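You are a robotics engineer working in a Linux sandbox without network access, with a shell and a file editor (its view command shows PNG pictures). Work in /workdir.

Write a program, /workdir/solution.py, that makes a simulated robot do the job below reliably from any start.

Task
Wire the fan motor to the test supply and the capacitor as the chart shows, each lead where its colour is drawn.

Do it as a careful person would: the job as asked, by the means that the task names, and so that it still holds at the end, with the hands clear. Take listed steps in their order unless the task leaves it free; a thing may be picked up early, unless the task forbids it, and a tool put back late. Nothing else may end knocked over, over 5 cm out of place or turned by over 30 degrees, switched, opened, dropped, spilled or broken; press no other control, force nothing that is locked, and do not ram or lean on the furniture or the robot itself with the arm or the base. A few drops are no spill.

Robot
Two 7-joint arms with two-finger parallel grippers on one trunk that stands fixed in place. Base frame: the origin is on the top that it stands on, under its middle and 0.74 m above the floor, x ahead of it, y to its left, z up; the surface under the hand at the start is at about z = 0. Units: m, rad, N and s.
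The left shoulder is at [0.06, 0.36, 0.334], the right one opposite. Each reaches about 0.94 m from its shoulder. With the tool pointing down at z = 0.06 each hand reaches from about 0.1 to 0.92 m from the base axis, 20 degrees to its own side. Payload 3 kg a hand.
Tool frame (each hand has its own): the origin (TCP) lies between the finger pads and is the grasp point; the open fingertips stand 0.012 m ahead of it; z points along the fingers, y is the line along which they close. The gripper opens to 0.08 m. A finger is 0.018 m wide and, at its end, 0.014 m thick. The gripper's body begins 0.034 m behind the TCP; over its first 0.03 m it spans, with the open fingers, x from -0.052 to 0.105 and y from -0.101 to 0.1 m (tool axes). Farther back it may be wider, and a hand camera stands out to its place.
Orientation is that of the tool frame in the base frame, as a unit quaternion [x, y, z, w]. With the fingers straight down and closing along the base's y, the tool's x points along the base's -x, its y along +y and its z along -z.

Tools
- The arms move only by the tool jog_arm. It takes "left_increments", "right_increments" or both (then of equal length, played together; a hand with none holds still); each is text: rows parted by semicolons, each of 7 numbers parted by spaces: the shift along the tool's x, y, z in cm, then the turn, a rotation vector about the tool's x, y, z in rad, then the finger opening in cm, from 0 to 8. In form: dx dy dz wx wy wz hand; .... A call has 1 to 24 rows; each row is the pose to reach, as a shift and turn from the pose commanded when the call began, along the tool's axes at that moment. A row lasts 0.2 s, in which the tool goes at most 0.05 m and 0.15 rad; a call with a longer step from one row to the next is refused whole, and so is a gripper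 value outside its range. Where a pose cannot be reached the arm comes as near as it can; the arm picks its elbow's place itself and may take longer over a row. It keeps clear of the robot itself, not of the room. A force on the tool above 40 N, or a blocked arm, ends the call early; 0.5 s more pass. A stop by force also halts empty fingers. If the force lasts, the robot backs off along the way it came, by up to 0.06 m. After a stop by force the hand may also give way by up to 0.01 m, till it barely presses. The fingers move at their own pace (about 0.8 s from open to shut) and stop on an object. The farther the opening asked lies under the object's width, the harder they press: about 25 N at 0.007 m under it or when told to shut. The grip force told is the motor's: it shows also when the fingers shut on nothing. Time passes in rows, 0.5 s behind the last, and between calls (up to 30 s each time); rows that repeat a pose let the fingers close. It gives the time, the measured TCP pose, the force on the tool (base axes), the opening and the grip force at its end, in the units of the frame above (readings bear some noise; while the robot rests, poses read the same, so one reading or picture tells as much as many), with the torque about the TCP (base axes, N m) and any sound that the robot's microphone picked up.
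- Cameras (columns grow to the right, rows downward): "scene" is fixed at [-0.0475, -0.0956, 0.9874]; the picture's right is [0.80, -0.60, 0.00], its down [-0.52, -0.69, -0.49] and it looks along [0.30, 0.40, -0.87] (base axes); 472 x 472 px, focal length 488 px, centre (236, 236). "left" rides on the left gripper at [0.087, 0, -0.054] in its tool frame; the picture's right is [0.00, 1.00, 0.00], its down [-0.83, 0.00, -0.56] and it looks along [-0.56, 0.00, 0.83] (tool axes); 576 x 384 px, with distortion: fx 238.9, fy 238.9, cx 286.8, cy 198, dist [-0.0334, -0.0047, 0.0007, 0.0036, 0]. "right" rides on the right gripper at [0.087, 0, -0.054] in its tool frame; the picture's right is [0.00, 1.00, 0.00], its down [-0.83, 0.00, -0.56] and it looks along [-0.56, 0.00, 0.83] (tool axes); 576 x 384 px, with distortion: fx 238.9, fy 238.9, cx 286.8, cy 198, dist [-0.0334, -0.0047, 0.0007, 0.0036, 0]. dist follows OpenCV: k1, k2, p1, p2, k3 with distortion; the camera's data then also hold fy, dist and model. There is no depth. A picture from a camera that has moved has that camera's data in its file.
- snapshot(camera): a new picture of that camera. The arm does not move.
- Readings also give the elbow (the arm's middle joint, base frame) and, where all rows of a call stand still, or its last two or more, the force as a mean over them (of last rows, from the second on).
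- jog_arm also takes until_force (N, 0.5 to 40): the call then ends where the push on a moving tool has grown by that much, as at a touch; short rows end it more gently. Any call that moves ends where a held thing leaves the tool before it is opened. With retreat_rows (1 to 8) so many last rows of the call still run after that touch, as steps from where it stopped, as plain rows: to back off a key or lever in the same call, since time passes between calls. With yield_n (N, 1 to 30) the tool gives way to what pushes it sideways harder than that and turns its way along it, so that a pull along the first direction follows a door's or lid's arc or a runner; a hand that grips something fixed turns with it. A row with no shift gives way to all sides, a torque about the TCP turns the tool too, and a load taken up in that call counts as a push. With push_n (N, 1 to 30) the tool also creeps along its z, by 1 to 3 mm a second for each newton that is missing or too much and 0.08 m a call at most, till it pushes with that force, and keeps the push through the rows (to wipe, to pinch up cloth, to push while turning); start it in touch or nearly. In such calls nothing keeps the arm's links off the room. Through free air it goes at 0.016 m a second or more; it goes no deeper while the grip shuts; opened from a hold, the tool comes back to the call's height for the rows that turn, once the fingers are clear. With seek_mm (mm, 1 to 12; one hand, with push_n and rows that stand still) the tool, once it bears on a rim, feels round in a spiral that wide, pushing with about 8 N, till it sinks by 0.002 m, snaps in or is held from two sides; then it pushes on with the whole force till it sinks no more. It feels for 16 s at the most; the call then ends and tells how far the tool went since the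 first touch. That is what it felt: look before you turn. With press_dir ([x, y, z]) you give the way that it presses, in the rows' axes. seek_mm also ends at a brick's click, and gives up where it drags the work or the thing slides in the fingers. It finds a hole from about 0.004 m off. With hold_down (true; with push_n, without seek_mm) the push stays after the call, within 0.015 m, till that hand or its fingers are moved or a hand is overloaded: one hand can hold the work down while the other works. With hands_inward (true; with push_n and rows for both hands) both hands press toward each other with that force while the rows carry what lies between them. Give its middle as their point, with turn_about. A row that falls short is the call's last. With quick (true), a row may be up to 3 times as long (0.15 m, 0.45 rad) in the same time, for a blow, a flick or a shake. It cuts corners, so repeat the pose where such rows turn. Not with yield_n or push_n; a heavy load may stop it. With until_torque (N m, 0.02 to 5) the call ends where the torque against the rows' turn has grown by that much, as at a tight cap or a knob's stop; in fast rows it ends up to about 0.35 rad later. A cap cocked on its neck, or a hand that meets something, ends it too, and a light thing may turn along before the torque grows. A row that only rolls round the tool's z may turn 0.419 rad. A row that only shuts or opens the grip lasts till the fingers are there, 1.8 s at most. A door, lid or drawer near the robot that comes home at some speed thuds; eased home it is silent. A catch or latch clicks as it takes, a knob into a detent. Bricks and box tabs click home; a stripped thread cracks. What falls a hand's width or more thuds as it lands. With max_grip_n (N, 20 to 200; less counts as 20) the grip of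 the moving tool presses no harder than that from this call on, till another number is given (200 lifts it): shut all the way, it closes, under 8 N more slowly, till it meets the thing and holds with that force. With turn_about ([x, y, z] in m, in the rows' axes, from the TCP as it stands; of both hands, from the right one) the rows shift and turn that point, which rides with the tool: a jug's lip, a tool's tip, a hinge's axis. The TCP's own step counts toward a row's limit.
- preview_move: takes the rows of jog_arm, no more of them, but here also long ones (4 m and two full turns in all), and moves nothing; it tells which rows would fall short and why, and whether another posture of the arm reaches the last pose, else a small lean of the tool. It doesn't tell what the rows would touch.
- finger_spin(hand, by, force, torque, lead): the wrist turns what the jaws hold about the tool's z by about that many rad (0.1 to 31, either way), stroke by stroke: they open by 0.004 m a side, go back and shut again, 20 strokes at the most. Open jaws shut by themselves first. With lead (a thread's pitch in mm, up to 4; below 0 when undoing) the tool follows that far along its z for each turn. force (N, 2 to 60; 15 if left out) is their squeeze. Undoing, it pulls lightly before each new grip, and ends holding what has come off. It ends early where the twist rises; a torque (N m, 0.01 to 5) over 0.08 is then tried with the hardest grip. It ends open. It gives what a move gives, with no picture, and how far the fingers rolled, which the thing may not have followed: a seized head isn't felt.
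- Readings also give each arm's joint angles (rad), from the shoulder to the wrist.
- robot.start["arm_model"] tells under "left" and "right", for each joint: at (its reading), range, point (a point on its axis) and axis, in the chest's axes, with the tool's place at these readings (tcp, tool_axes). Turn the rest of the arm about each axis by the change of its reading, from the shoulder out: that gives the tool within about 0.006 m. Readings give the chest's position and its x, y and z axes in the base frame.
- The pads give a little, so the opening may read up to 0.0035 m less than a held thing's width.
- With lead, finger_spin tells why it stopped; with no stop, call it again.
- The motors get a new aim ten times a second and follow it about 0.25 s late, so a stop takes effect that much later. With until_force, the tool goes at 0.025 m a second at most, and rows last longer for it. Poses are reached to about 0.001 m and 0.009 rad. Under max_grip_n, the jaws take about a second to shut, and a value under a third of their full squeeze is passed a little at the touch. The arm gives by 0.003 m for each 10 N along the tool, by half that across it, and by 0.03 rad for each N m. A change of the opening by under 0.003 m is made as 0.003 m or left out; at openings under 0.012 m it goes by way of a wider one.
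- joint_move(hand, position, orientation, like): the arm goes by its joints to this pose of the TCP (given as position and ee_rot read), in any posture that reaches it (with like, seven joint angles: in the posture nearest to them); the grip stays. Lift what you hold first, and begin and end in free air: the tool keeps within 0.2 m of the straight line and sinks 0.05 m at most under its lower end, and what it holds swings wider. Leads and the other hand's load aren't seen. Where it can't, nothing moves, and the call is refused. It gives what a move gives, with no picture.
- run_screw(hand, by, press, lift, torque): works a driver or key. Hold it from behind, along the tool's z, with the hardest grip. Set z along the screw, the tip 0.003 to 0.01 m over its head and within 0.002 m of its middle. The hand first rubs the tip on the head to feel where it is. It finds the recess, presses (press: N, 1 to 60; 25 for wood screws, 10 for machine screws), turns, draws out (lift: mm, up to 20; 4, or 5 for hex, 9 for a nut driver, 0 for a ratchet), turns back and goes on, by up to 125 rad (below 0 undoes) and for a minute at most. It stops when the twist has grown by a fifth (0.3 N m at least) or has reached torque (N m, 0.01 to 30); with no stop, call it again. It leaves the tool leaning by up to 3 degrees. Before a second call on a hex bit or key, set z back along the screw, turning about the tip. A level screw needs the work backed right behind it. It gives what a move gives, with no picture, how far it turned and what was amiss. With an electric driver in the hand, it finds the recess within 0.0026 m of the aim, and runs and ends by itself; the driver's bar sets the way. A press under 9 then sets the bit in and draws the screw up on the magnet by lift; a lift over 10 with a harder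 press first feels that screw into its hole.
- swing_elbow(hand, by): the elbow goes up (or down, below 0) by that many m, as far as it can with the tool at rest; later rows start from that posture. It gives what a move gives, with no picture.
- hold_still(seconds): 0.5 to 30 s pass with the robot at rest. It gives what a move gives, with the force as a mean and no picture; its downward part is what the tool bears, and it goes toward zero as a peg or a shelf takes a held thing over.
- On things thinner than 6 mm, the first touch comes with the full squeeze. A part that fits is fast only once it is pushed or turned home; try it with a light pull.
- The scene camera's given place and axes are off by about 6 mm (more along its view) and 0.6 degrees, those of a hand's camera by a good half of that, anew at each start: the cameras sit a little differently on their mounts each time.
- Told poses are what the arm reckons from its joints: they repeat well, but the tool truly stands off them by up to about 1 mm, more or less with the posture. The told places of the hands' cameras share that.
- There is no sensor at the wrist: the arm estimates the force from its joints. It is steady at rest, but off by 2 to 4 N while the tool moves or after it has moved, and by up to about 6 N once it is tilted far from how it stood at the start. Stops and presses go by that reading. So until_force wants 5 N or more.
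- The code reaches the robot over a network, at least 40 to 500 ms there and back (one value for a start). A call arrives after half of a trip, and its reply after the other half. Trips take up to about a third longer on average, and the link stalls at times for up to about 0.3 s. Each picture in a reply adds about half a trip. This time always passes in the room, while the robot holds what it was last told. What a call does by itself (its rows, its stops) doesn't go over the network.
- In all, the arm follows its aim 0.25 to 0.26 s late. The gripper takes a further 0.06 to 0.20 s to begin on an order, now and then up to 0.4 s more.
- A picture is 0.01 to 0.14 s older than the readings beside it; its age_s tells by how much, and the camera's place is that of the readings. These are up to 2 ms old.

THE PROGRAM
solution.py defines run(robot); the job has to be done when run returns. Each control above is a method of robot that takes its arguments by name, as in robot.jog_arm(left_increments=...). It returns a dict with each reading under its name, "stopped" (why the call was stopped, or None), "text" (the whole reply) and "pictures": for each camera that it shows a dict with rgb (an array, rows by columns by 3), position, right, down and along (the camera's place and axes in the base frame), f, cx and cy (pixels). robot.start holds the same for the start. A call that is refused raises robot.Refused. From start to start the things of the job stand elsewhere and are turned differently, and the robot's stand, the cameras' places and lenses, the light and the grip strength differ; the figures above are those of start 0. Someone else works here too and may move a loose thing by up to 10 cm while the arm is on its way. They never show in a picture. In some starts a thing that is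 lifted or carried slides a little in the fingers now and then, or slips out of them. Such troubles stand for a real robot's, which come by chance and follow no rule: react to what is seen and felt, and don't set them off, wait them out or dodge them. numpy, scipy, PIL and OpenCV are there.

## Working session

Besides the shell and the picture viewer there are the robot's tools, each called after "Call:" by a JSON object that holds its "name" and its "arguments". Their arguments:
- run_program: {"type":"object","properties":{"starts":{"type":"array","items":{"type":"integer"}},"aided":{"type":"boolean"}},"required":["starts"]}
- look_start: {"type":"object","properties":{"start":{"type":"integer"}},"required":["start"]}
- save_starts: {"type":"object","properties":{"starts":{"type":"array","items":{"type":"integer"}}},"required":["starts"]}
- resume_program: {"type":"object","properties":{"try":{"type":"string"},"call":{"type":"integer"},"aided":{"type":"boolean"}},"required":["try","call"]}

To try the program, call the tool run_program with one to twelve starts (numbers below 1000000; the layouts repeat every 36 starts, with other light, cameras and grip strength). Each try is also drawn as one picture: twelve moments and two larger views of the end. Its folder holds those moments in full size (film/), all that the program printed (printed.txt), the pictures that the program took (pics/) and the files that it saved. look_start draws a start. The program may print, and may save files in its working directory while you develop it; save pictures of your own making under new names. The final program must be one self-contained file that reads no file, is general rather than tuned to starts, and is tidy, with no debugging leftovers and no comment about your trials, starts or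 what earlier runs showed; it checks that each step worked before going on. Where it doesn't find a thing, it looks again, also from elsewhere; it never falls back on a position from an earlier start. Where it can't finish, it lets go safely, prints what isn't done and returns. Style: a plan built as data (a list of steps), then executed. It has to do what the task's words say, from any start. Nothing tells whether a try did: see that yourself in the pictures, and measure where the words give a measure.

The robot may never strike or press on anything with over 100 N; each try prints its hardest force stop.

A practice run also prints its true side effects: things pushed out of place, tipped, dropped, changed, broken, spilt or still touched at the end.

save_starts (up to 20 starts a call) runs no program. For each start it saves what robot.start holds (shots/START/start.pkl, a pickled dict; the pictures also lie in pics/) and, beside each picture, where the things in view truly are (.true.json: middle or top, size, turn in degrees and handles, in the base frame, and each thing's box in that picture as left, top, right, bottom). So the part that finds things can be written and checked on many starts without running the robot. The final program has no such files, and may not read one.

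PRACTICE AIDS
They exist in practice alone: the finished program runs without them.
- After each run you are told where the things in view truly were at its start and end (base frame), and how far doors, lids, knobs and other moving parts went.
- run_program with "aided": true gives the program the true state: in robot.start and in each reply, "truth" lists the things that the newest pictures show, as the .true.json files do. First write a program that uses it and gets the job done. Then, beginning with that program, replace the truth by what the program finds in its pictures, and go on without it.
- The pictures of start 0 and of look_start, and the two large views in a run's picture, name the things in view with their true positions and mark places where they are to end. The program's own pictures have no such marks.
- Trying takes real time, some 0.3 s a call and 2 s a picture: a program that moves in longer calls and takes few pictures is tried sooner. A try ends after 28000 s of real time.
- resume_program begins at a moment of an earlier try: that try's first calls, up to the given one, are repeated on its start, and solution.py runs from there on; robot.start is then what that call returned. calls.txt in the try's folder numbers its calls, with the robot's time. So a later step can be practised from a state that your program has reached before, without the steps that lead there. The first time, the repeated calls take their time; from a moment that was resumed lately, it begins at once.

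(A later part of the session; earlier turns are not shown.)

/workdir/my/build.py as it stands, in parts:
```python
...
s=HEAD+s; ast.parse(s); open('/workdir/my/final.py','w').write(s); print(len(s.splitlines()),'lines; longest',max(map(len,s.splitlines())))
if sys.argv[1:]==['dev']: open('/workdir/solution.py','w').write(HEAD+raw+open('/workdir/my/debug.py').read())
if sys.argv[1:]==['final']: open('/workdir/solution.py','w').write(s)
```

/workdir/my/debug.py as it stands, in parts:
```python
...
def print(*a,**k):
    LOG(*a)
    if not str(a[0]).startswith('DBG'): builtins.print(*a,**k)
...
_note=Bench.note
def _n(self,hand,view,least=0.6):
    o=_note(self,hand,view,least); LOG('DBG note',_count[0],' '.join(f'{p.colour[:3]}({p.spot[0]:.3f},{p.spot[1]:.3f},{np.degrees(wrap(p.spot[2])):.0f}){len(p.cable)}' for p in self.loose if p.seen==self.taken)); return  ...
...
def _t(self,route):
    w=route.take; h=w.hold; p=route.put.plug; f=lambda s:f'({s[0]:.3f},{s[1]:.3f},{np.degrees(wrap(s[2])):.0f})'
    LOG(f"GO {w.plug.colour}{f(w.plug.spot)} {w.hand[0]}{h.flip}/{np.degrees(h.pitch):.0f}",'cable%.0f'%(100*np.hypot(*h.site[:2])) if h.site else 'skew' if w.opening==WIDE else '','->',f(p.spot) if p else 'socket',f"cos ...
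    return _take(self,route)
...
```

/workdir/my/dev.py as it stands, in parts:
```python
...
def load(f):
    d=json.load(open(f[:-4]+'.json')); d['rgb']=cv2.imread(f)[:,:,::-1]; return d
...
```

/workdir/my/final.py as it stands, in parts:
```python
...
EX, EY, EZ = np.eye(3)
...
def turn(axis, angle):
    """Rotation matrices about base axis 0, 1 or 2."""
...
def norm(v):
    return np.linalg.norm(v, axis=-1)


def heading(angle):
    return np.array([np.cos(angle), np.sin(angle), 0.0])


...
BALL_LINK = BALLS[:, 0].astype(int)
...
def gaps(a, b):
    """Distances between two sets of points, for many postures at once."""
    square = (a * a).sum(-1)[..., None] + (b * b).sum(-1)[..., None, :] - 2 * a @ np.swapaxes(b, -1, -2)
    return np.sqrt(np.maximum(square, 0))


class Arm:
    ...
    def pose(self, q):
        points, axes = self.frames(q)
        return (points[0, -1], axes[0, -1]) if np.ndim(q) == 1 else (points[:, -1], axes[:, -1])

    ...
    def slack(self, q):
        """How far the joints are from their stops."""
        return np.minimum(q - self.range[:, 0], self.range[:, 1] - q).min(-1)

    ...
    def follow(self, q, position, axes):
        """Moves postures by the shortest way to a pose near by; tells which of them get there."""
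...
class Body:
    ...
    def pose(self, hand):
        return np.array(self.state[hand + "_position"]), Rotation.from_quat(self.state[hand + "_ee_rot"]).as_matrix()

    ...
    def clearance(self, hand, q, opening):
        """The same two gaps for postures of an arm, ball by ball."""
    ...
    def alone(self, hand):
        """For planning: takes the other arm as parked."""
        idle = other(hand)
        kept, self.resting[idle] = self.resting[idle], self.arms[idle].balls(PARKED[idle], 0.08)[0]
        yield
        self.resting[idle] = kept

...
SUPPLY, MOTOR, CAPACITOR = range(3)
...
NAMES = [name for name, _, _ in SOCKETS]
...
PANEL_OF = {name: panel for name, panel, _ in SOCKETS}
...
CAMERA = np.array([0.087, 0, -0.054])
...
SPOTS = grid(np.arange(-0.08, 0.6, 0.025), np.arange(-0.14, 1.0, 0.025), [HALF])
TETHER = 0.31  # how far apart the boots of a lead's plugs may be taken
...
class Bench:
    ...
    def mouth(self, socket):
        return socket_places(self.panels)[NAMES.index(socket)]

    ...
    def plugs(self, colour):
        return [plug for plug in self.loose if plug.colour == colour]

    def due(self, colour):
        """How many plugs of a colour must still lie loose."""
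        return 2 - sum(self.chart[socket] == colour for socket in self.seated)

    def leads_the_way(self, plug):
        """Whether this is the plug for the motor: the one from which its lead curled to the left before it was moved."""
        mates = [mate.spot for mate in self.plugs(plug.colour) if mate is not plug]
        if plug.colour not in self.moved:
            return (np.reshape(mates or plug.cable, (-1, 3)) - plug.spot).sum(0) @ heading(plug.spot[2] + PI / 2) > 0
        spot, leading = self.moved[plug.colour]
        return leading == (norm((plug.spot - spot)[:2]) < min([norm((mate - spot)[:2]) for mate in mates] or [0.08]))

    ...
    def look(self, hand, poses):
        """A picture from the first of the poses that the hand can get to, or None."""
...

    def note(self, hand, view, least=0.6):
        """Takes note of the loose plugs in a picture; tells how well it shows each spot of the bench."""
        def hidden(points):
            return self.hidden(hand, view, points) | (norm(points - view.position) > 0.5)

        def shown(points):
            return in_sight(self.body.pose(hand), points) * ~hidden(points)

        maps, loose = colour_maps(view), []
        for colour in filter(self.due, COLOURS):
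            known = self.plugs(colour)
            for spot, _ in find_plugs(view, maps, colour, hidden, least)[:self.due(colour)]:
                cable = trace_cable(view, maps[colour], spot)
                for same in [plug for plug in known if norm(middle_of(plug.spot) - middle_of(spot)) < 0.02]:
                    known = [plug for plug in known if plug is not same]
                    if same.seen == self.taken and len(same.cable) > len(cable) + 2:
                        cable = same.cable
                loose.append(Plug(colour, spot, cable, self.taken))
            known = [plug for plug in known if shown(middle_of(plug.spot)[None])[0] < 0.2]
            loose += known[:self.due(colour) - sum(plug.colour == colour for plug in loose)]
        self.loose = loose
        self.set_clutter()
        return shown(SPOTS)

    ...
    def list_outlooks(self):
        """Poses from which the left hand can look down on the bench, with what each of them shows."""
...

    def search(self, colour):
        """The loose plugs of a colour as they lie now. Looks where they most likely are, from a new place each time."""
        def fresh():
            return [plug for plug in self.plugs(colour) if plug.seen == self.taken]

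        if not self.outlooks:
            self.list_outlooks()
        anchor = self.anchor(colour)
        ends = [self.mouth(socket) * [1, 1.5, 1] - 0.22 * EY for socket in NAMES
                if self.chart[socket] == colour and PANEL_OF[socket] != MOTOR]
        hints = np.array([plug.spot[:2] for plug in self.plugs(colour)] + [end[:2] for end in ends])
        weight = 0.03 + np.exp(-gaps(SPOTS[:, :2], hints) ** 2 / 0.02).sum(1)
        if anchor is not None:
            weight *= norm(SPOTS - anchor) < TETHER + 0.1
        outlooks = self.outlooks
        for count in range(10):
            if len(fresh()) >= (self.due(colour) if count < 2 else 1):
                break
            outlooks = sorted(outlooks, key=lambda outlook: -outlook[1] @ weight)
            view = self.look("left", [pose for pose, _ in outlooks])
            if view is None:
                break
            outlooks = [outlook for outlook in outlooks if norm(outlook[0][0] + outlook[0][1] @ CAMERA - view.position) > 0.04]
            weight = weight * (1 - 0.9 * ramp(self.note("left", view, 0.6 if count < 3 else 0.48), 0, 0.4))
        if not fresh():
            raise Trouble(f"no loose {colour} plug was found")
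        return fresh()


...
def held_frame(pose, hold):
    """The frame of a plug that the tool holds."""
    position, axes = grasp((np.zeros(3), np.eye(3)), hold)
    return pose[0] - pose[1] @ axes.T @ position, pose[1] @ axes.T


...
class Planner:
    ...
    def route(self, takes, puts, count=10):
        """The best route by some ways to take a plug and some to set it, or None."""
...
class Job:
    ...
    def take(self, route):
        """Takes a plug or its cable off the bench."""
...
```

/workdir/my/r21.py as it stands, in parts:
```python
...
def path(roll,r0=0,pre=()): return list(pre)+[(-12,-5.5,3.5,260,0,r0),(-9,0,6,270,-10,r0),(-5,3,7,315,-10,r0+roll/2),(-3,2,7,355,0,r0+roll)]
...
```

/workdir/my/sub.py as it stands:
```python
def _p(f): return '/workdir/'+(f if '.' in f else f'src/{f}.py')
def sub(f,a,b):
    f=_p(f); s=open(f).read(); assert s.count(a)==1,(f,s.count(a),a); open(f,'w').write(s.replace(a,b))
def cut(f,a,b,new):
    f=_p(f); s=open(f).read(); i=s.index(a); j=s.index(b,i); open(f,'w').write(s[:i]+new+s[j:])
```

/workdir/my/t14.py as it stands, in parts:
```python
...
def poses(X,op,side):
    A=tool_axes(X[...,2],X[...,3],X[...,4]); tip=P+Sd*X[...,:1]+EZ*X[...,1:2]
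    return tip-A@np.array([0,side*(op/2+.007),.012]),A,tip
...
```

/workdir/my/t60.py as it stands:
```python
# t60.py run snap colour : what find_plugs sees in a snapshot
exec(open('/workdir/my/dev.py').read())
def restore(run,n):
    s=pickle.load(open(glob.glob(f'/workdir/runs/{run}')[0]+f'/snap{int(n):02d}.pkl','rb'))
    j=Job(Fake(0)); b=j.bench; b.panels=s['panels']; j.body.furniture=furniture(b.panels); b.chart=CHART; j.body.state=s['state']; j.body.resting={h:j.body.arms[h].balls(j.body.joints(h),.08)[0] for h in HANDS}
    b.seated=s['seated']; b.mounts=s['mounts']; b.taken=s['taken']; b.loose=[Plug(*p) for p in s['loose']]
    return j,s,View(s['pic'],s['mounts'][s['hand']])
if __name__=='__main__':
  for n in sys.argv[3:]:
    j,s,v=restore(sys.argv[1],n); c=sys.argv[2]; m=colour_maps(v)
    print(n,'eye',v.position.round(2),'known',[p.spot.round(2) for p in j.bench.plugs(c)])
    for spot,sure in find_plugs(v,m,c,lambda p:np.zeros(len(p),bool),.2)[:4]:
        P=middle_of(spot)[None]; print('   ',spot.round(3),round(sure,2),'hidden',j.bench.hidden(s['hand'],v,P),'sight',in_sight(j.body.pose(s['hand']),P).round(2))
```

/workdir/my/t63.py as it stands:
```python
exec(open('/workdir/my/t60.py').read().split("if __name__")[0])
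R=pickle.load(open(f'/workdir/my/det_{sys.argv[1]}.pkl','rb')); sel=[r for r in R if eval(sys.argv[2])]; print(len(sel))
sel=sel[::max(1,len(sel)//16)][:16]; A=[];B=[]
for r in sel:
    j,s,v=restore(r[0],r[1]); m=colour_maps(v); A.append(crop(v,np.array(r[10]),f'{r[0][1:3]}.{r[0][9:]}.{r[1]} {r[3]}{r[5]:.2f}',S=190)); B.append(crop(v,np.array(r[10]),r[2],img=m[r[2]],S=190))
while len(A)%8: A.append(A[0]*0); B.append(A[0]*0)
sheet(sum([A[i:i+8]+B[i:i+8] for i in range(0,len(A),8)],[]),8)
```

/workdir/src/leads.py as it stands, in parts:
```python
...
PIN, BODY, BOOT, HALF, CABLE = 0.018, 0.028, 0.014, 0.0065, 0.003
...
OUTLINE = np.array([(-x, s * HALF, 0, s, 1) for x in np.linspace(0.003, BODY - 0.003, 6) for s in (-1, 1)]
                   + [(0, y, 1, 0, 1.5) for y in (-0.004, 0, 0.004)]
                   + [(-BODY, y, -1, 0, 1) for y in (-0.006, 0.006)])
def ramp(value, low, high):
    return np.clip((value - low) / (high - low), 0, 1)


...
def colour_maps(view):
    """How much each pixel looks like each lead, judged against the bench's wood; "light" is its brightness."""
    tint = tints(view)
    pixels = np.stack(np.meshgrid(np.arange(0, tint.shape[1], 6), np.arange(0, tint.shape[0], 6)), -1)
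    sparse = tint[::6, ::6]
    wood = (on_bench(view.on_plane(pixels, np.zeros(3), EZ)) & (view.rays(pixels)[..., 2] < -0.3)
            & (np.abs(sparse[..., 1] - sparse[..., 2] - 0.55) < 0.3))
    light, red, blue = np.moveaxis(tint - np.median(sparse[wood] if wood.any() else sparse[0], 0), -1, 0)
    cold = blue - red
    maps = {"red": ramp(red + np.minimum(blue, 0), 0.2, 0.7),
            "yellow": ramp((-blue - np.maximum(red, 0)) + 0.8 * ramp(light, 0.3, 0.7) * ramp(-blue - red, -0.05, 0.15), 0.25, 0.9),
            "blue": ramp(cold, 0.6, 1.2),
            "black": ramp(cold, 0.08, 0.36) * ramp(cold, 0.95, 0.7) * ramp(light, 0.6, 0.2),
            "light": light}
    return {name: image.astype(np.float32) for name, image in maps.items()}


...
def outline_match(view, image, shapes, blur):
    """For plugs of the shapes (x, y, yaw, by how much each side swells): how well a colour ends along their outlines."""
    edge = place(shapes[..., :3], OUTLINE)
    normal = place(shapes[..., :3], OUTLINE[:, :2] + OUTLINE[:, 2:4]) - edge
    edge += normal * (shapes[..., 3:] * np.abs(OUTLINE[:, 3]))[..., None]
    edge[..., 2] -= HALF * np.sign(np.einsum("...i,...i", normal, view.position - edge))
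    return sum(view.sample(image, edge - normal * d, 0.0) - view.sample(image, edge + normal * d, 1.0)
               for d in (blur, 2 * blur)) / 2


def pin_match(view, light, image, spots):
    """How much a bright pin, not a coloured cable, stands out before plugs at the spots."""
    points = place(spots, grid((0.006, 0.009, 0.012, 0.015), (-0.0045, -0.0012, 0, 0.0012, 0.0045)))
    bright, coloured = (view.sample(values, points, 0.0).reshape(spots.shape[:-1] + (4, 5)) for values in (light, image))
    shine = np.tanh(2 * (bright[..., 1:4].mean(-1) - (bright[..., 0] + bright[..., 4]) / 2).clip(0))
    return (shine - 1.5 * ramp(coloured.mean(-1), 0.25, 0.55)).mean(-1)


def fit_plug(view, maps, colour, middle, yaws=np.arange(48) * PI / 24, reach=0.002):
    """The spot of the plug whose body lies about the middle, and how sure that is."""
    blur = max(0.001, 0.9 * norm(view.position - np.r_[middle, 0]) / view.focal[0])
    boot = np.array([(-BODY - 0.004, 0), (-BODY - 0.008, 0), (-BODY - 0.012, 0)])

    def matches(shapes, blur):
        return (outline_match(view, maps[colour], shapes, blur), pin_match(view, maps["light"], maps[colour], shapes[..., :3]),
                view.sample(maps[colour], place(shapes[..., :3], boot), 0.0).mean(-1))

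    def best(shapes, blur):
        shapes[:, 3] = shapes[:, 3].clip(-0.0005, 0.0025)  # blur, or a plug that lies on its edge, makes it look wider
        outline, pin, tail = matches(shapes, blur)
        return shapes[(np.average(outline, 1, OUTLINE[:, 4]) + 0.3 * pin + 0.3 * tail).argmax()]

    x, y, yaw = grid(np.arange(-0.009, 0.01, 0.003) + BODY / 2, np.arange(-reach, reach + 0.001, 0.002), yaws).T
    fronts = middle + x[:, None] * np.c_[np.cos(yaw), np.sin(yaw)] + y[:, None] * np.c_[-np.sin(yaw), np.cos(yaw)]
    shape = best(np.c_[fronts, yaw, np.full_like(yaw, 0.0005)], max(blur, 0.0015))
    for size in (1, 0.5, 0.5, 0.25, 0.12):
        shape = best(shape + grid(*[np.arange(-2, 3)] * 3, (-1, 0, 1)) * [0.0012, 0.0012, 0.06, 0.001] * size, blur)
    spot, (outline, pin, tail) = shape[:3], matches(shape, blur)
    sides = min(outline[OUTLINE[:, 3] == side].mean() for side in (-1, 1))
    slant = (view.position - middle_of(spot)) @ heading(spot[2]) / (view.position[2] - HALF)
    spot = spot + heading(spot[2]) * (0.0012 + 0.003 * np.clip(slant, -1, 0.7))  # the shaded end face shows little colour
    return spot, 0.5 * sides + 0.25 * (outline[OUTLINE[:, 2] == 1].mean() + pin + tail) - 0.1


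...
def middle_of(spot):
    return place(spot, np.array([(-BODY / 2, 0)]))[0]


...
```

View /workdir/my/z.png

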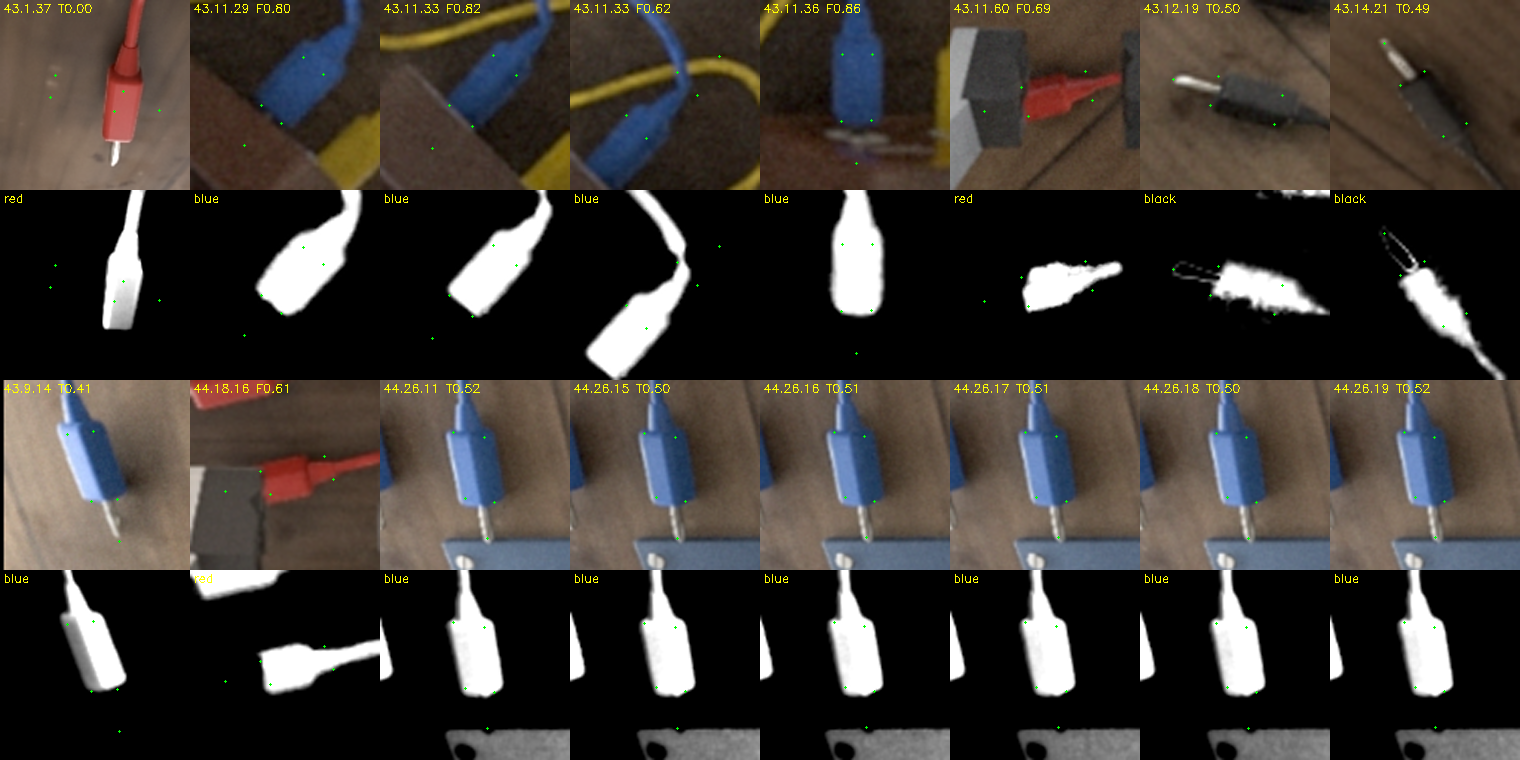

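```bash
cd /workdir && cat > my/t64.py <<'E'
exec(open('/workdir/my/t60.py').read().split("if __name__")[0])
R=pickle.load(open(f'/workdir/my/det_b.pkl','rb'))
for r in R:
  if (r[0],r[1]) in (('044_start26',11),('043_start9',14)) and r[2]=='blue' and r[3]=='T' and r[5]<.6:
    j,s,v=restore(r[0],r[1]); m=colour_maps(v); sp=np.array(r[10]); print(r[:10],'eye rel',((v.position-middle_of(sp))@turn(2,sp[2])).round(3))
    for sw in (0,.001,.002,.003,.004,.005):
        o=outline_match(v,m['blue'],np.r_[sp,sw],.001); print(sw,[o[OUTLINE[:,3]==k].mean().round(2) for k in(-1,1)],o[OUTLINE[:,2]==1].mean().round(2))
    print(pin_match(v,m['light'],m['blue'],sp))
E
OMP_NUM_THREADS=1 python my/t64.py
```

```text
('043_start9', 14, 'blue', 'T', np.float64(0.36669607735025583), np.float32(0.40905586), np.float64(1.4991794000891787), np.float64(-5.339140795293588), np.float64(10.20281653651883), np.float64(0.008)) eye rel [-0.001  0.191  0.191]
0 [np.float32(0.0), np.float32(0.88)] 0.27
0.001 [np.float32(0.0), np.float32(0.56)] 0.27
0.002 [np.float32(0.0), np.float32(0.16)] 0.27
0.003 [np.float32(0.0), np.float32(0.01)] 0.27
0.004 [np.float32(0.0), np.float32(0.0)] 0.27
0.005 [np.float32(0.0), np.float32(0.0)] 0.27
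0.6919732
('044_start26', 11, 'blue', 'T', np.float64(0.43895998232110706), np.float32(0.5227195), np.float64(-0.9392068296995225), np.float64(-0.4626029251798976), np.float64(0.19365622710172273), np.float64(0.007)) eye rel [-0.073  0.159  0.191]
0 [np.float32(0.01), np.float32(0.86)] 0.57
0.001 [np.float32(0.0), np.float32(0.43)] 0.57
0.002 [np.float32(0.0), np.float32(0.07)] 0.57
0.003 [np.float32(0.0), np.float32(0.0)] 0.57
0.004 [np.float32(0.0), np.float32(0.0)] 0.57
0.005 [np.float32(0.0), np.float32(0.0)] 0.57
0.8287207
('044_start26', 11, 'blue', 'T', np.float64(0.0), np.float32(0.41057703), np.float64(-1.3909360312720331), np.float64(-0.5566910324162432), np.float64(-0.9839431511263542), np.float64(0.007)) eye rel [-0.075  0.211  0.191]
0 [np.float32(0.0), np.float32(0.93)] 0.33
0.001 [np.float32(0.0), np.float32(0.87)] 0.33
0.002 [np.float32(0.0), np.float32(0.44)] 0.33
0.003 [np.float32(0.0), np.float32(0.07)] 0.33
0.004 [np.float32(0.0), np.float32(0.0)] 0.33
0.005 [np.float32(0.0), np.float32(0.0)] 0.33
0.6987952
```

```bash
cd /workdir && cat > /tmp/e.py <<'E'
exec(open('/workdir/my/sub.py').read())
sub('leads','''    edge[..., 2] -= HALF * np.sign(''','''    edge[..., 2] -= (HALF - 0.0015 * np.abs(OUTLINE[:, 3])) * np.sign(''')
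sub('leads','clip(-0.0005, 0.0025)','clip(-0.001, 0.003)')
sub('leads','0.06, 0.001] * size','0.06, 0.0015] * size')
E
python /tmp/e.py; OMP_NUM_THREADS=1 python my/t62.py c; OMP_NUM_THREADS=1 python my/t60.py 049_start52 blue 17 19 20 21 22 23 24 | grep -v True; OMP_NUM_THREADS=1 python my/t63.py c "(r[3]=='T' and r[4]>.2 and r[5]<.62) or (r[3]=='F' and r[5]>.53 and r[0]!='043_start11')"
```

```text
red 304 sure pct [0.66 0.78 0.91 1.  ] <.6 1 <.48 1 err mean [-0.15 -0.03  0.38] sd [[1.2, 2.7], [0.8, 2.0], [1.4, 3.3]] | F>.48 13 >.6 2 rolled [0.   0.62 0.66 0.68 0.69]
black 175 sure pct [0.73 0.76 0.85 0.97] <.6 0 <.48 0 err mean [-0.18 -0.12  0.29] sd [[0.9, 2.7], [0.9, 2.8], [1.3, 3.2]] | F>.48 23 >.6 1 rolled [0.88 0.92 1.02 1.08]
yellow 202 sure pct [0.85 0.88 0.95 1.04] <.6 0 <.48 0 err mean [0.47 0.02 0.18] sd [[1.2, 2.5], [0.9, 2.2], [1.3, 3.0]] | F>.48 1 >.6 0 rolled [0.85 0.95 0.98 1.01 1.02]
blue 324 sure pct [0.82 0.85 0.93 1.03] <.6 1 <.48 0 err mean [ 0.12  0.1  -0.43] sd [[1.1, 2.1], [0.9, 2.3], [1.7, 3.3]] | F>.48 6 >.6 5 rolled [0.6  0.84 0.88 0.89 0.94]
17 eye [0.38 0.09 0.2 ] known [array([ 0.29, -0.06,  3.09])]
    [0.477 0.131 1.533] 0.98 hidden [False] sight [0.91]
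    [0.299 0.174 4.787] 0.26 hidden [False] sight [0.72]
19 eye [ 0.31 -0.01  0.18] known [array([ 0.29, -0.06,  3.14]), array([ 0.27, -0.02,  3.14])]
    [ 0.274 -0.012  2.981] 1.08 hidden [False] sight [0.]
    [0.478 0.129 1.623] 0.58 hidden [False] sight [0.]
    [ 0.485 -0.001  1.571] 0.36 hidden [False] sight [0.]
    [0.483 0.02  1.631] 0.36 hidden [False] sight [0.]
20 eye [0.29 0.   0.2 ] known [array([ 0.27, -0.01,  2.98])]
    [ 0.274 -0.011  2.981] 1.09 hidden [False] sight [1.]
    [0.469 0.129 1.926] 0.37 hidden [False] sight [0.]
    [0.296 0.176 4.839] 0.31 hidden [False] sight [0.36]
21 eye [0.29 0.09 0.3 ] known [array([ 0.27, -0.01,  2.99])]
    [ 0.273 -0.012  2.973] 0.88 hidden [False] sight [0.63]
    [0.474 0.13  1.657] 0.69 hidden [False] sight [0.]
    [0.298 0.175 4.671] 0.28 hidden [False] sight [0.63]
22 eye [ 0.2  -0.    0.13] known [array([ 0.27, -0.01,  2.97])]
    [ 0.273 -0.012  2.917] 0.67 hidden [False] sight [0.73]
23 eye [0.22 0.01 0.13] known [array([0.3 , 0.01, 3.14])]
    [0.293 0.016 2.7  ] 0.52 hidden [False] sight [0.75]
    [ 0.362 -0.019  5.767] 0.38 hidden [False] sight [0.35]
24 eye [0.2  0.09 0.2 ] known []
    [0.293 0.016 2.689] 0.71 hidden [False] sight [0.69]
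14
```

View /workdir/my/z.png

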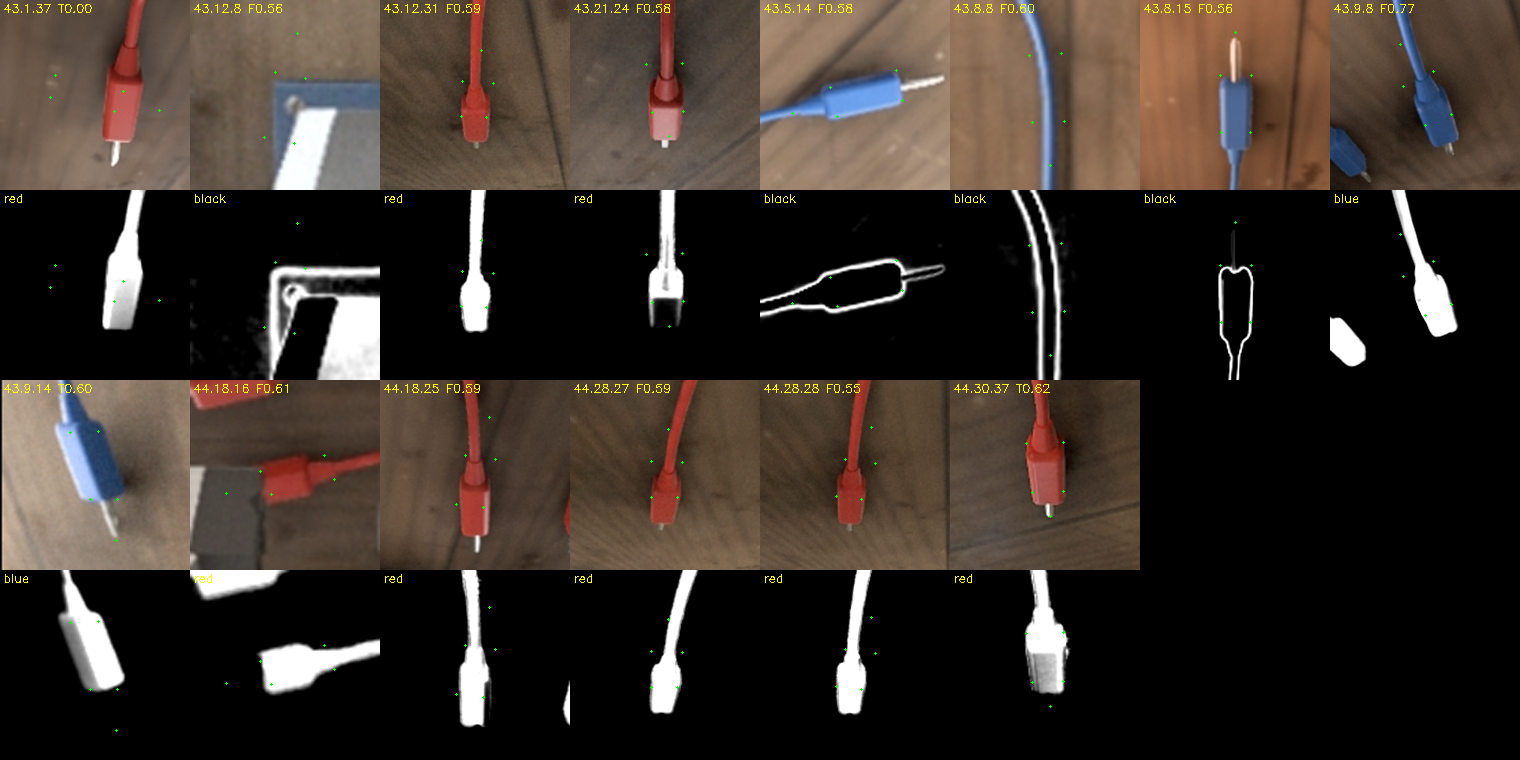

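```bash
cd /workdir && cat > /tmp/e.py <<'E'
exec(open('/workdir/my/sub.py').read())
sub('leads','''"blue": ramp(cold, 0.6, 1.2),
            "black": ramp(cold, 0.08, 0.36) * ramp(cold, 0.95, 0.7) * ramp(light, 0.6, 0.2),''','''"blue": ramp(cold, 0.62, 1.08),
            "black": ramp(cold, 0.08, 0.36) * ramp(np.maximum(cold, ndimage.maximum_filter(cold, 5) - 0.15), 0.95, 0.7) * ramp(light, 0.6, 0.2),''')
sub('bench','def note(self, hand, view, least=0.6):','def note(self, hand, view, least=0.65):')
cut('bench','    def search(self, colour):','        if not fresh():','''    def likely_spots(self, colour):
        """Where plugs of a colour may lie: where they were, at the ends of their cables, and beside their panel."""
        known, anchor = self.plugs(colour), self.anchor(colour)
        hints = [self.mouth(socket) * [1, 1.5, 1] - 0.22 * EY for socket in NAMES
                 if self.chart[socket] == colour and PANEL_OF[socket] != MOTOR]
        hints += [plug.spot for plug in known if plug.seen != self.taken]
        if anchor is None:
            hints += [plug.cable[-1] - 0.06 * heading(plug.cable[-1, 2]) for plug in known if len(plug.cable) > 15]
            hints += self.moved.get(colour, ())[:1]
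        weight = 0.03 + np.exp(-gaps(SPOTS[:, :2], np.array(hints)[:, :2]) ** 2 / 0.015).sum(1)
        return weight if anchor is None else weight * (norm(SPOTS - anchor) < TETHER + 0.1)

    def search(self, colour):
        """The loose plugs of a colour as they lie now. Looks where they most likely are, from a new place each time."""
        def fresh():
            return [plug for plug in self.plugs(colour) if plug.seen == self.taken]

        if not self.outlooks:
            self.list_outlooks()
        outlooks, unseen = self.outlooks, np.ones(len(SPOTS))
        for count in range(10):
            if len(fresh()) == self.due(colour) or any(count >= (2 if self.leads_the_way(plug) else 6) for plug in fresh()):
                break
            weight = self.likely_spots(colour) * unseen
            outlooks = sorted(outlooks, key=lambda outlook: -outlook[1] @ weight)
            view = self.look("left", [pose for pose, _ in outlooks])
            if view is None:
                break
            outlooks = [outlook for outlook in outlooks if norm(outlook[0][0] + outlook[0][1] @ CAMERA - view.position) > 0.04]
            unseen *= 1 - 0.9 * ramp(self.note("left", view, 0.65 if count < 4 else 0.55), 0, 0.4)
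''')
sub('my/debug.py','least=0.6)','least=0.65)')
sub('my/debug.py','''{np.degrees(h.pitch):.0f}",'cable''','''{np.degrees(h.pitch):.0f}"+('' if p else f"/{np.degrees(Rotation.from_matrix(held_frame(route.put.poses[-1],h)[1]).as_rotvec()[0]):.0f}/{h.back*1000:.0f}"),'cable''')
E
python /tmp/e.py; cat my/t42.py; (OMP_NUM_THREADS=1 python my/t62.py d; OMP_NUM_THREADS=1 python my/t42.py 3,2 LINK FEED START OUT)
```

```text
exec(open('/workdir/my/t30.py').read().split("def one")[0]); P=builtins.print
order=['LINK','FEED','START','OUT','COMMON','NEUTRAL','MAIN','LIVE']
def one(a):
    n,s=a; j=fake_job(n); b=j.bench; b.loose=[]; b.seated=set(order[:order.index(s)])
    return f'{n} {s} '+' '.join(f"{w.hand[0]}{w.hold.flip}/{np.degrees(w.hold.pitch):.0f}/{np.degrees(Rotation.from_matrix(held_frame(w.poses[-1],w.hold)[1]).as_rotvec()[0]):.0f}/{w.hold.back*1e3:.0f}{'g'*int(w.poses[2][0][0]-w.poses[1][0][0]<.025)}:{w.costs.min():.1f}" for w in sorted(j.planner.ways_to_socket(s),key=lambda w:w.costs.min())[:60])
if __name__=='__main__':
    with Pool(2) as p:
        for o in p.imap(one,[(int(n),s) for n in sys.argv[1].split(',') for s in (sys.argv[2:] or order)]): P(o)
red 304 sure pct [0.66 0.78 0.91 1.  ] <.6 1 <.48 1 err mean [-0.15 -0.03  0.38] sd [[1.2, 2.7], [0.8, 2.0], [1.4, 3.3]] | F>.48 13 >.6 2 rolled [0.   0.62 0.66 0.68 0.69]
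black 175 sure pct [0.73 0.76 0.85 0.97] <.6 0 <.48 0 err mean [-0.18 -0.12  0.29] sd [[0.9, 2.7], [0.9, 2.8], [1.3, 3.2]] | F>.48 6 >.6 0 rolled [0.88 0.92 1.02 1.08]
yellow 202 sure pct [0.85 0.88 0.95 1.04] <.6 0 <.48 0 err mean [0.47 0.02 0.18] sd [[1.2, 2.5], [0.9, 2.2], [1.3, 3.0]] | F>.48 1 >.6 0 rolled [0.85 0.95 0.98 1.01 1.02]
blue 324 sure pct [0.87 0.91 0.97 1.05] <.6 0 <.48 0 err mean [ 0.21  0.08 -0.42] sd [[1.2, 2.2], [0.8, 2.4], [1.8, 3.5]] | F>.48 15 >.6 4 rolled [0.65 0.93 0.93 0.94 0.99]
3 LINK l0/10/-15/20:1.0 l0/18/-20/20:1.1 l0/25/-25/16:1.1 l0/5/-10/24:1.2 l0/5/-15/24:1.4 l0/25/-30/16:1.6 l0/31/-30/16:1.7 l0/31/-25/12:1.7 l1/20/-20/20:2.0 l0/10/-10/20:2.0 l0/0/-10/24:2.2 l1/35/-30/12:2.3 l0/18/-15/16:2.5 l1/35/-25/12:3.7 l1/20/-15/16:3.8 l0/0/0/24:5.1
3 FEED l0/10/15/20:1.3 l0/5/15/24:1.5 r0/25/30/16:1.8 l0/10/10/20:1.9 l0/5/10/24:1.9 r0/18/30/24:2.1 r0/5/15/24:2.2 r0/31/30/16:2.2 r1/20/40/16:2.4 l0/18/20/16:2.4 r0/10/15/20:2.5 r1/35/40/16:2.5 r0/5/10/24:2.7 r0/31/40/20:2.8 r0/25/25/16:2.9 r1/11/46/16:3.0 r1/20/46/16:3.1 r0/10/10/20:3.6 r0/18/25/24:3.8 l1/11/46/16:3.8 r1/35/30/12:4.0 l0/18/15/16:4.2 l1/20/46/16:4.3 l1/20/40/16:4.6 r1/0/-20/24:6.7 l1/0/-46/16:7.0
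3 START l1/0/-15/24:2.6 l1/0/-10/24:2.8 l1/6/-10/20:4.6 r1/0/25/24g:5.6 r1/0/20/24g:6.0 r1/6/20/16g:6.9 l1/11/-15/24:7.6
3 OUT l0/10/10/20:0.8 l0/5/10/24:1.1 l0/10/15/20:1.2 l1/11/15/16:1.4 r1/20/25/20:1.5 r1/11/20/20:1.5 r1/20/20/20:1.5 r1/11/25/24:1.6 r0/18/30/20:1.6 l0/18/10/16:1.6 r0/25/25/20:1.6 r1/6/20/24:1.7 r0/31/25/16:1.7 r1/35/25/16:1.7 r1/6/25/24:1.8 r0/18/25/20:1.8 l0/5/15/24:1.8 l1/0/46/24:1.8 r0/5/10/24:2.0 l0/0/10/24:2.0 l1/11/20/20:2.2 r1/35/30/16:2.2 r0/10/10/20:2.3 r0/5/15/24:2.3 r0/31/20/16:2.3 l1/6/20/24:2.3 l0/18/15/20:2.4 r1/0/20/24:2.4 r1/0/25/24:2.5 r0/0/10/24:2.5 r0/10/15/20:2.5 r0/0/25/24:2.7 l0/0/15/24:2.9 l1/6/30/24:3.0 l1/20/40/20:3.1 l0/25/40/16:3.2 l1/0/30/24:3.2 l0/25/10/16:3.3 r0/25/20/16:3.3 l0/31/40/16:4.4 l1/20/30/20:6.0 l1/35/40/16:6.2
2 LINK l1/20/-30/24g:4.6 l1/20/-25/20g:5.2 r1/0/25/24g:6.1 r1/0/30/24g:6.4 l1/0/30/24g:7.9 l1/35/-40/3g:11.4 r1/11/40/3g:15.6
2 FEED l0/10/10/24:0.9 l0/18/10/20:1.6 r0/25/25/20:1.7 r0/31/25/16:1.8 r1/35/20/16:1.8 l1/11/46/16:1.9 l0/5/15/24:1.9 r0/18/25/24:2.0 r0/18/30/24:2.1 l0/10/0/24:2.1 r1/35/15/16:2.2 r0/31/20/16:2.2 r0/10/10/24:2.5 r1/20/40/16:2.6 r0/5/15/24:2.6 l1/20/46/16:2.6 r0/0/-10/24:2.8 l0/18/15/20:2.8 l1/20/40/16:2.9 r1/0/-20/24:3.1 r0/10/0/24:3.1 r0/25/20/20:3.3 r1/20/46/16:3.6 r0/5/-10/24:3.7 r1/11/46/16:3.7 r1/0/-25/24:3.7 l0/5/-10/24:3.9 l0/25/10/16:4.1 l0/31/30/16:4.1 r0/0/-25/24:4.5 l0/0/-10/24:4.7 r1/6/-15/20:5.4 l0/25/30/16:5.5 l1/6/-15/20:6.1
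2 START r1/0/46/16g:4.4 r1/0/40/16:4.4 l1/0/25/24g:5.8 r1/6/20/16g:6.6 r1/6/15/16g:6.8 l1/0/20/24g:6.8 r1/11/25/3g:12.5 r1/11/20/3g:12.6
2 OUT l0/10/10/20:1.1 l0/18/0/16:1.2 r1/11/20/20:1.5 r1/20/20/20:1.5 l0/5/10/24:1.5 r1/11/25/24:1.6 r1/6/20/24:1.7 r1/20/25/20:1.7 l1/11/25/24:1.7 l0/25/0/16:1.7 l1/6/25/24:1.7 r1/6/25/24:1.7 r1/35/15/16:1.9 l1/20/25/20:1.9 l0/10/15/20:2.0 r0/25/20/20:2.1 r1/35/10/16:2.2 l1/0/25/24:2.2 l0/0/25/24:2.3 l1/6/20/24:2.3 r0/25/25/20:2.3 l1/11/20/20:2.4 r1/0/20/24:2.4 r0/10/10/20:2.5 r0/5/10/24:2.5 r1/0/25/24:2.5 r0/0/25/24:2.5 r0/10/15/20:2.6 r0/0/10/24:2.6 l0/0/10/24:2.7 l1/0/20/24:2.7 r0/5/15/24:2.7 l0/5/15/24:2.8 l1/20/20/20:3.0 r0/18/20/20:3.3 r0/31/15/16:3.5 l0/18/10/20:3.5 r0/18/0/16:3.8 l0/25/25/20:3.9 l0/31/0/16:4.1 l1/35/0/16:4.2 l0/31/25/16:4.8 r0/31/0/16:4.9 l1/35/20/16:5.0
```

```bash
cd /workdir && cat > my/t65.py <<'E'
exec(open('/workdir/my/t43.py').read().split("if r:")[0])
arm=j.body.arms[r.take.hand]; P(arm.range.T)
with j.body.alone(r.take.hand):
  for i,q in enumerate(r.path):
    if i<len(r.path)-30: continue
    own,room=j.body.clearance(r.take.hand,q[None],.013); d=arm.follow(r.path[i-1][None],*arm.pose(q))[0][0]-q
    P(i,arm.pose(q)[0].round(3),q.round(2),'slack %.2f own %.0f (link %d) drift1 %.2f'%(arm.slack(q),own.min()*1e3,BALL_LINK[own.argmin()],np.abs(d).max()))
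E
OMP_NUM_THREADS=1 python my/t65.py 34 START .38 .14 96 l1/0; OMP_NUM_THREADS=1 python my/t65.py 34 LINK .195 .082 56 l1/20 | cut -c1-120
```

```text
l1/0/-15:9 0.024
[[-2.8623 -1.7279 -2.8623  0.1047 -2.8623 -0.576  -3.6477]
 [ 2.8623  1.7279  2.8623  3.0369  2.8623  3.1241  2.0769]]
20 [ 0.215 -0.015  0.381] [-0.97  0.79  2.32  2.43 -0.57  1.3   0.08] slack 0.54 own 71 (link 8) drift1 0.01
21 [0.216 0.001 0.358] [-1.01  0.8   2.32  2.49 -0.58  1.28  0.07] slack 0.54 own 71 (link 8) drift1 0.01
22 [0.216 0.017 0.336] [-1.05  0.81  2.31  2.55 -0.59  1.26  0.05] slack 0.48 own 73 (link 8) drift1 0.01
23 [0.216 0.03  0.316] [-1.09  0.82  2.31  2.61 -0.61  1.24  0.03] slack 0.43 own 74 (link 8) drift1 0.01
24 [0.215 0.043 0.297] [-1.12  0.83  2.3   2.67 -0.63  1.21  0.  ] slack 0.37 own 77 (link 8) drift1 0.01
25 [0.215 0.056 0.277] [-1.16  0.82  2.3   2.72 -0.66  1.18 -0.03] slack 0.32 own 81 (link 8) drift1 0.01
26 [0.215 0.067 0.257] [-1.19  0.81  2.29  2.77 -0.68  1.15 -0.05] slack 0.27 own 80 (link 5) drift1 0.01
27 [0.216 0.078 0.237] [-1.22  0.78  2.28  2.81 -0.72  1.11 -0.07] slack 0.23 own 74 (link 5) drift1 0.01
28 [0.219 0.087 0.215] [-1.24  0.72  2.27  2.84 -0.75  1.06 -0.07] slack 0.20 own 65 (link 5) drift1 0.02
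29 [0.225 0.092 0.192] [-1.26  0.63  2.27  2.87 -0.81  0.98 -0.07] slack 0.17 own 56 (link 5) drift1 0.02
30 [0.235 0.089 0.171] [-1.29  0.51  2.28  2.89 -0.92  0.85 -0.05] slack 0.15 own 44 (link 5) drift1 0.03
31 [0.246 0.083 0.145] [-1.34  0.35  2.29  2.9  -1.1   0.65 -0.  ] slack 0.14 own 27 (link 5) drift1 0.05
32 [0.259 0.064 0.124] [-1.42  0.14  2.31  2.86 -1.37  0.36  0.06] slack 0.18 own 18 (link 5) drift1 0.07
33 [0.262 0.066 0.113] [-1.47 -0.01  2.21  2.79 -1.77  0.02  0.13] slack 0.25 own 18 (link 5) drift1 0.00
34 [0.243 0.113 0.116] [-1.43 -0.04  2.01  2.79 -2.1  -0.23  0.17] slack 0.25 own 19 (link 5) drift1 0.28
35 [0.229 0.148 0.123] [-1.35 -0.03  1.82  2.8  -2.27 -0.35  0.17] slack 0.23 own 24 (link 5) drift1 0.10
36 [0.226 0.17  0.122] [-1.24 -0.04  1.67  2.81 -2.37 -0.38  0.15] slack 0.19 own 33 (link 6) drift1 0.12
37 [0.226 0.185 0.119] [-1.12 -0.05  1.54  2.81 -2.44 -0.39  0.12] slack 0.19 own 24 (link 6) drift1 0.10
38 [0.227 0.195 0.119] [-1.   -0.06  1.42  2.81 -2.5  -0.39  0.06] slack 0.19 own 20 (link 6) drift1 0.08
39 [0.229 0.202 0.121] [-0.9  -0.03  1.28  2.81 -2.55 -0.39 -0.01] slack 0.19 own 18 (link 6) drift1 0.04
40 [0.228 0.219 0.121] [-0.82  0.02  1.12  2.81 -2.61 -0.4  -0.11] slack 0.17 own 17 (link 6) drift1 0.11
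41 [0.234 0.249 0.117] [-0.79  0.03  0.94  2.83 -2.64 -0.4  -0.24] slack 0.17 own 18 (link 6) drift1 0.11
42 [0.24  0.284 0.113] [-0.8   0.03  0.78  2.84 -2.67 -0.4  -0.39] slack 0.18 own 21 (link 6) drift1 0.09
43 [0.232 0.3   0.101] [-0.8   0.09  0.66  2.86 -2.67 -0.36 -0.54] slack 0.17 own 21 (link 6) drift1 0.07
44 [0.232 0.318 0.094] [-0.82  0.13  0.55  2.87 -2.67 -0.34 -0.68] slack 0.17 own 23 (link 8) drift1 0.07
45 [0.231 0.341 0.09 ] [-0.85  0.15  0.44  2.87 -2.66 -0.34 -0.82] slack 0.17 own 22 (link 8) drift1 0.07
46 [0.23  0.364 0.087] [-0.88  0.17  0.33  2.86 -2.66 -0.35 -0.96] slack 0.18 own 21 (link 8) drift1 0.07
47 [0.227 0.374 0.085] [-0.88  0.2   0.25  2.85 -2.64 -0.37 -1.12] slack 0.19 own 19 (link 8) drift1 0.07
48 [0.204 0.413 0.076] [-0.94  0.23  0.11  2.83 -2.72 -0.37 -1.29] slack 0.15 own 12 (link 8) drift1 0.07
49 [0.207 0.432 0.078] [-0.97  0.2   0.07  2.83 -2.7  -0.35 -1.33] slack 0.17 own 22 (link 8) drift1 0.02
l1/20/-20:9 0.02
[[-2.8623 -1.7279 -2.8623  0.1047 -2.8623 -0.576  -3.6477]
 [ 2.8623  1.7279  2.8623  3.0369  2.8623  3.1241  2.0769]]
22 [0.216 0.009 0.35 ] [-0.76  0.66  2.16  2.3  -0.54  1.62  0.08] slack 0.71 own 51 (link 5) drift1 0.02
23 [0.216 0.024 0.329] [-0.8   0.66  2.16  2.37 -0.55  1.58  0.06] slack 0.67 own 54 (link 5) drift1 0.02
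24 [0.215 0.038 0.309] [-0.85  0.67  2.17  2.44 -0.57  1.54  0.04] slack 0.60 own 56 (link 5) drift1 0.02
25 [0.215 0.051 0.29 ] [-0.89  0.67  2.18  2.5  -0.59  1.5   0.02] slack 0.54 own 59 (link 5) drift1 0.02
26 [0.215 0.065 0.27 ] [-0.94  0.67  2.19  2.57 -0.62  1.46 -0.01] slack 0.47 own 63 (link 5) drift1 0.02
27 [0.215 0.078 0.25 ] [-0.98  0.66  2.2   2.63 -0.65  1.41 -0.04] slack 0.41 own 67 (link 5) drift1 0.02
28 [0.215 0.091 0.23 ] [-1.03  0.65  2.21  2.69 -0.68  1.36 -0.06] slack 0.35 own 72 (link 5) drift1 0.03
29 [0.215 0.104 0.21 ] [-1.06  0.62  2.21  2.75 -0.72  1.3  -0.08] slack 0.29 own 76 (link 5) drift1 0.03
30 [0.215 0.113 0.191] [-1.1   0.58  2.22  2.8  -0.77  1.23 -0.1 ] slack 0.24 own 71 (link 5) drift1 0.03
31 [0.219 0.116 0.173] [-1.12  0.51  2.24  2.84 -0.83  1.15 -0.11] slack 0.20 own 60 (link 5) drift1 0.03
32 [0.227 0.115 0.152] [-1.14  0.41  2.25  2.87 -0.93  1.02 -0.11] slack 0.17 own 46 (link 5) drift1 0.04
33 [0.239 0.11  0.124] [-1.18  0.25  2.25  2.89 -1.09  0.83 -0.08] slack 0.15 own 28 (link 5) drift1 0.04
34 [0.258 0.087 0.099] [-1.22  0.04  2.23  2.85 -1.34  0.54 -0.02] slack 0.19 own 18 (link 5) drift1 0.05
35 [0.269 0.078 0.082] [-1.23 -0.15  2.1   2.77 -1.74  0.16  0.06] slack 0.26 own 18 (link 5) drift1 0.06
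36 [0.245 0.125 0.083] [-1.15 -0.22  1.88  2.78 -2.08 -0.14  0.11] slack 0.26 own 19 (link 5) drift1 0.50
37 [0.209 0.152 0.094] [-1.   -0.24  1.72  2.8  -2.25 -0.31  0.13] slack 0.23 own 24 (link 5) drift1 0.02
38 [0.204 0.178 0.101] [-0.9  -0.27  1.59  2.82 -2.36 -0.37  0.12] slack 0.20 own 27 (link 6) drift1 0.02
39 [0.204 0.191 0.107] [-0.85 -0.27  1.5   2.83 -2.42 -0.39  0.09] slack 0.18 own 19 (link 6) drift1 0.02
40 [0.213 0.196 0.119] [-0.8  -0.22  1.38  2.81 -2.5  -0.42  0.01] slack 0.15 own 19 (link 6) drift1 0.02
41 [0.232 0.227 0.126] [-0.8  -0.17  1.2   2.82 -2.58 -0.44 -0.12] slack 0.14 own 16 (link 6) drift1 0.03
42 [0.253 0.26  0.123] [-0.86 -0.1   1.05  2.82 -2.62 -0.4  -0.28] slack 0.17 own 16 (link 6) drift1 0.04
43 [0.264 0.295 0.118] [-0.92 -0.03  0.89  2.82 -2.65 -0.38 -0.48] slack 0.20 own 21 (link 6) drift1 0.03
44 [0.249 0.318 0.105] [-1.    0.08  0.77  2.85 -2.67 -0.36 -0.67] slack 0.19 own 19 (link 6) drift1 0.01
45 [0.241 0.344 0.098] [-1.12  0.13  0.68  2.86 -2.67 -0.36 -0.86] slack 0.18 own 20 (link 6) drift1 0.02
46 [0.233 0.368 0.093] [-1.25  0.18  0.62  2.87 -2.66 -0.35 -1.05] slack 0.17 own 22 (link 8) drift1 0.02
47 [0.229 0.388 0.09 ] [-1.39  0.22  0.59  2.86 -2.66 -0.36 -1.24] slack 0.18 own 20 (link 8) drift1 0.02
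48 [0.218 0.401 0.088] [-1.51  0.27  0.57  2.86 -2.69 -0.37 -1.44] slack 0.17 own 15 (link 8) drift1 0.02
49 [0.198 0.447 0.085] [-1.74  0.26  0.51  2.86 -2.67 -0.36 -1.57] slack 0.18 own 19 (link 8) drift1 0.01
50 [0.197 0.468 0.082] [-1.92  0.32  0.54  2.84 -2.64 -0.35 -1.72] slack 0.20 own 22 (link 8) drift1 0.01
51 [0.207 0.474 0.08 ] [-2.07  0.4   0.63  2.82 -2.62 -0.33 -1.9 ] slack 0.21 own 20 (link 8) drift1 0.00
```

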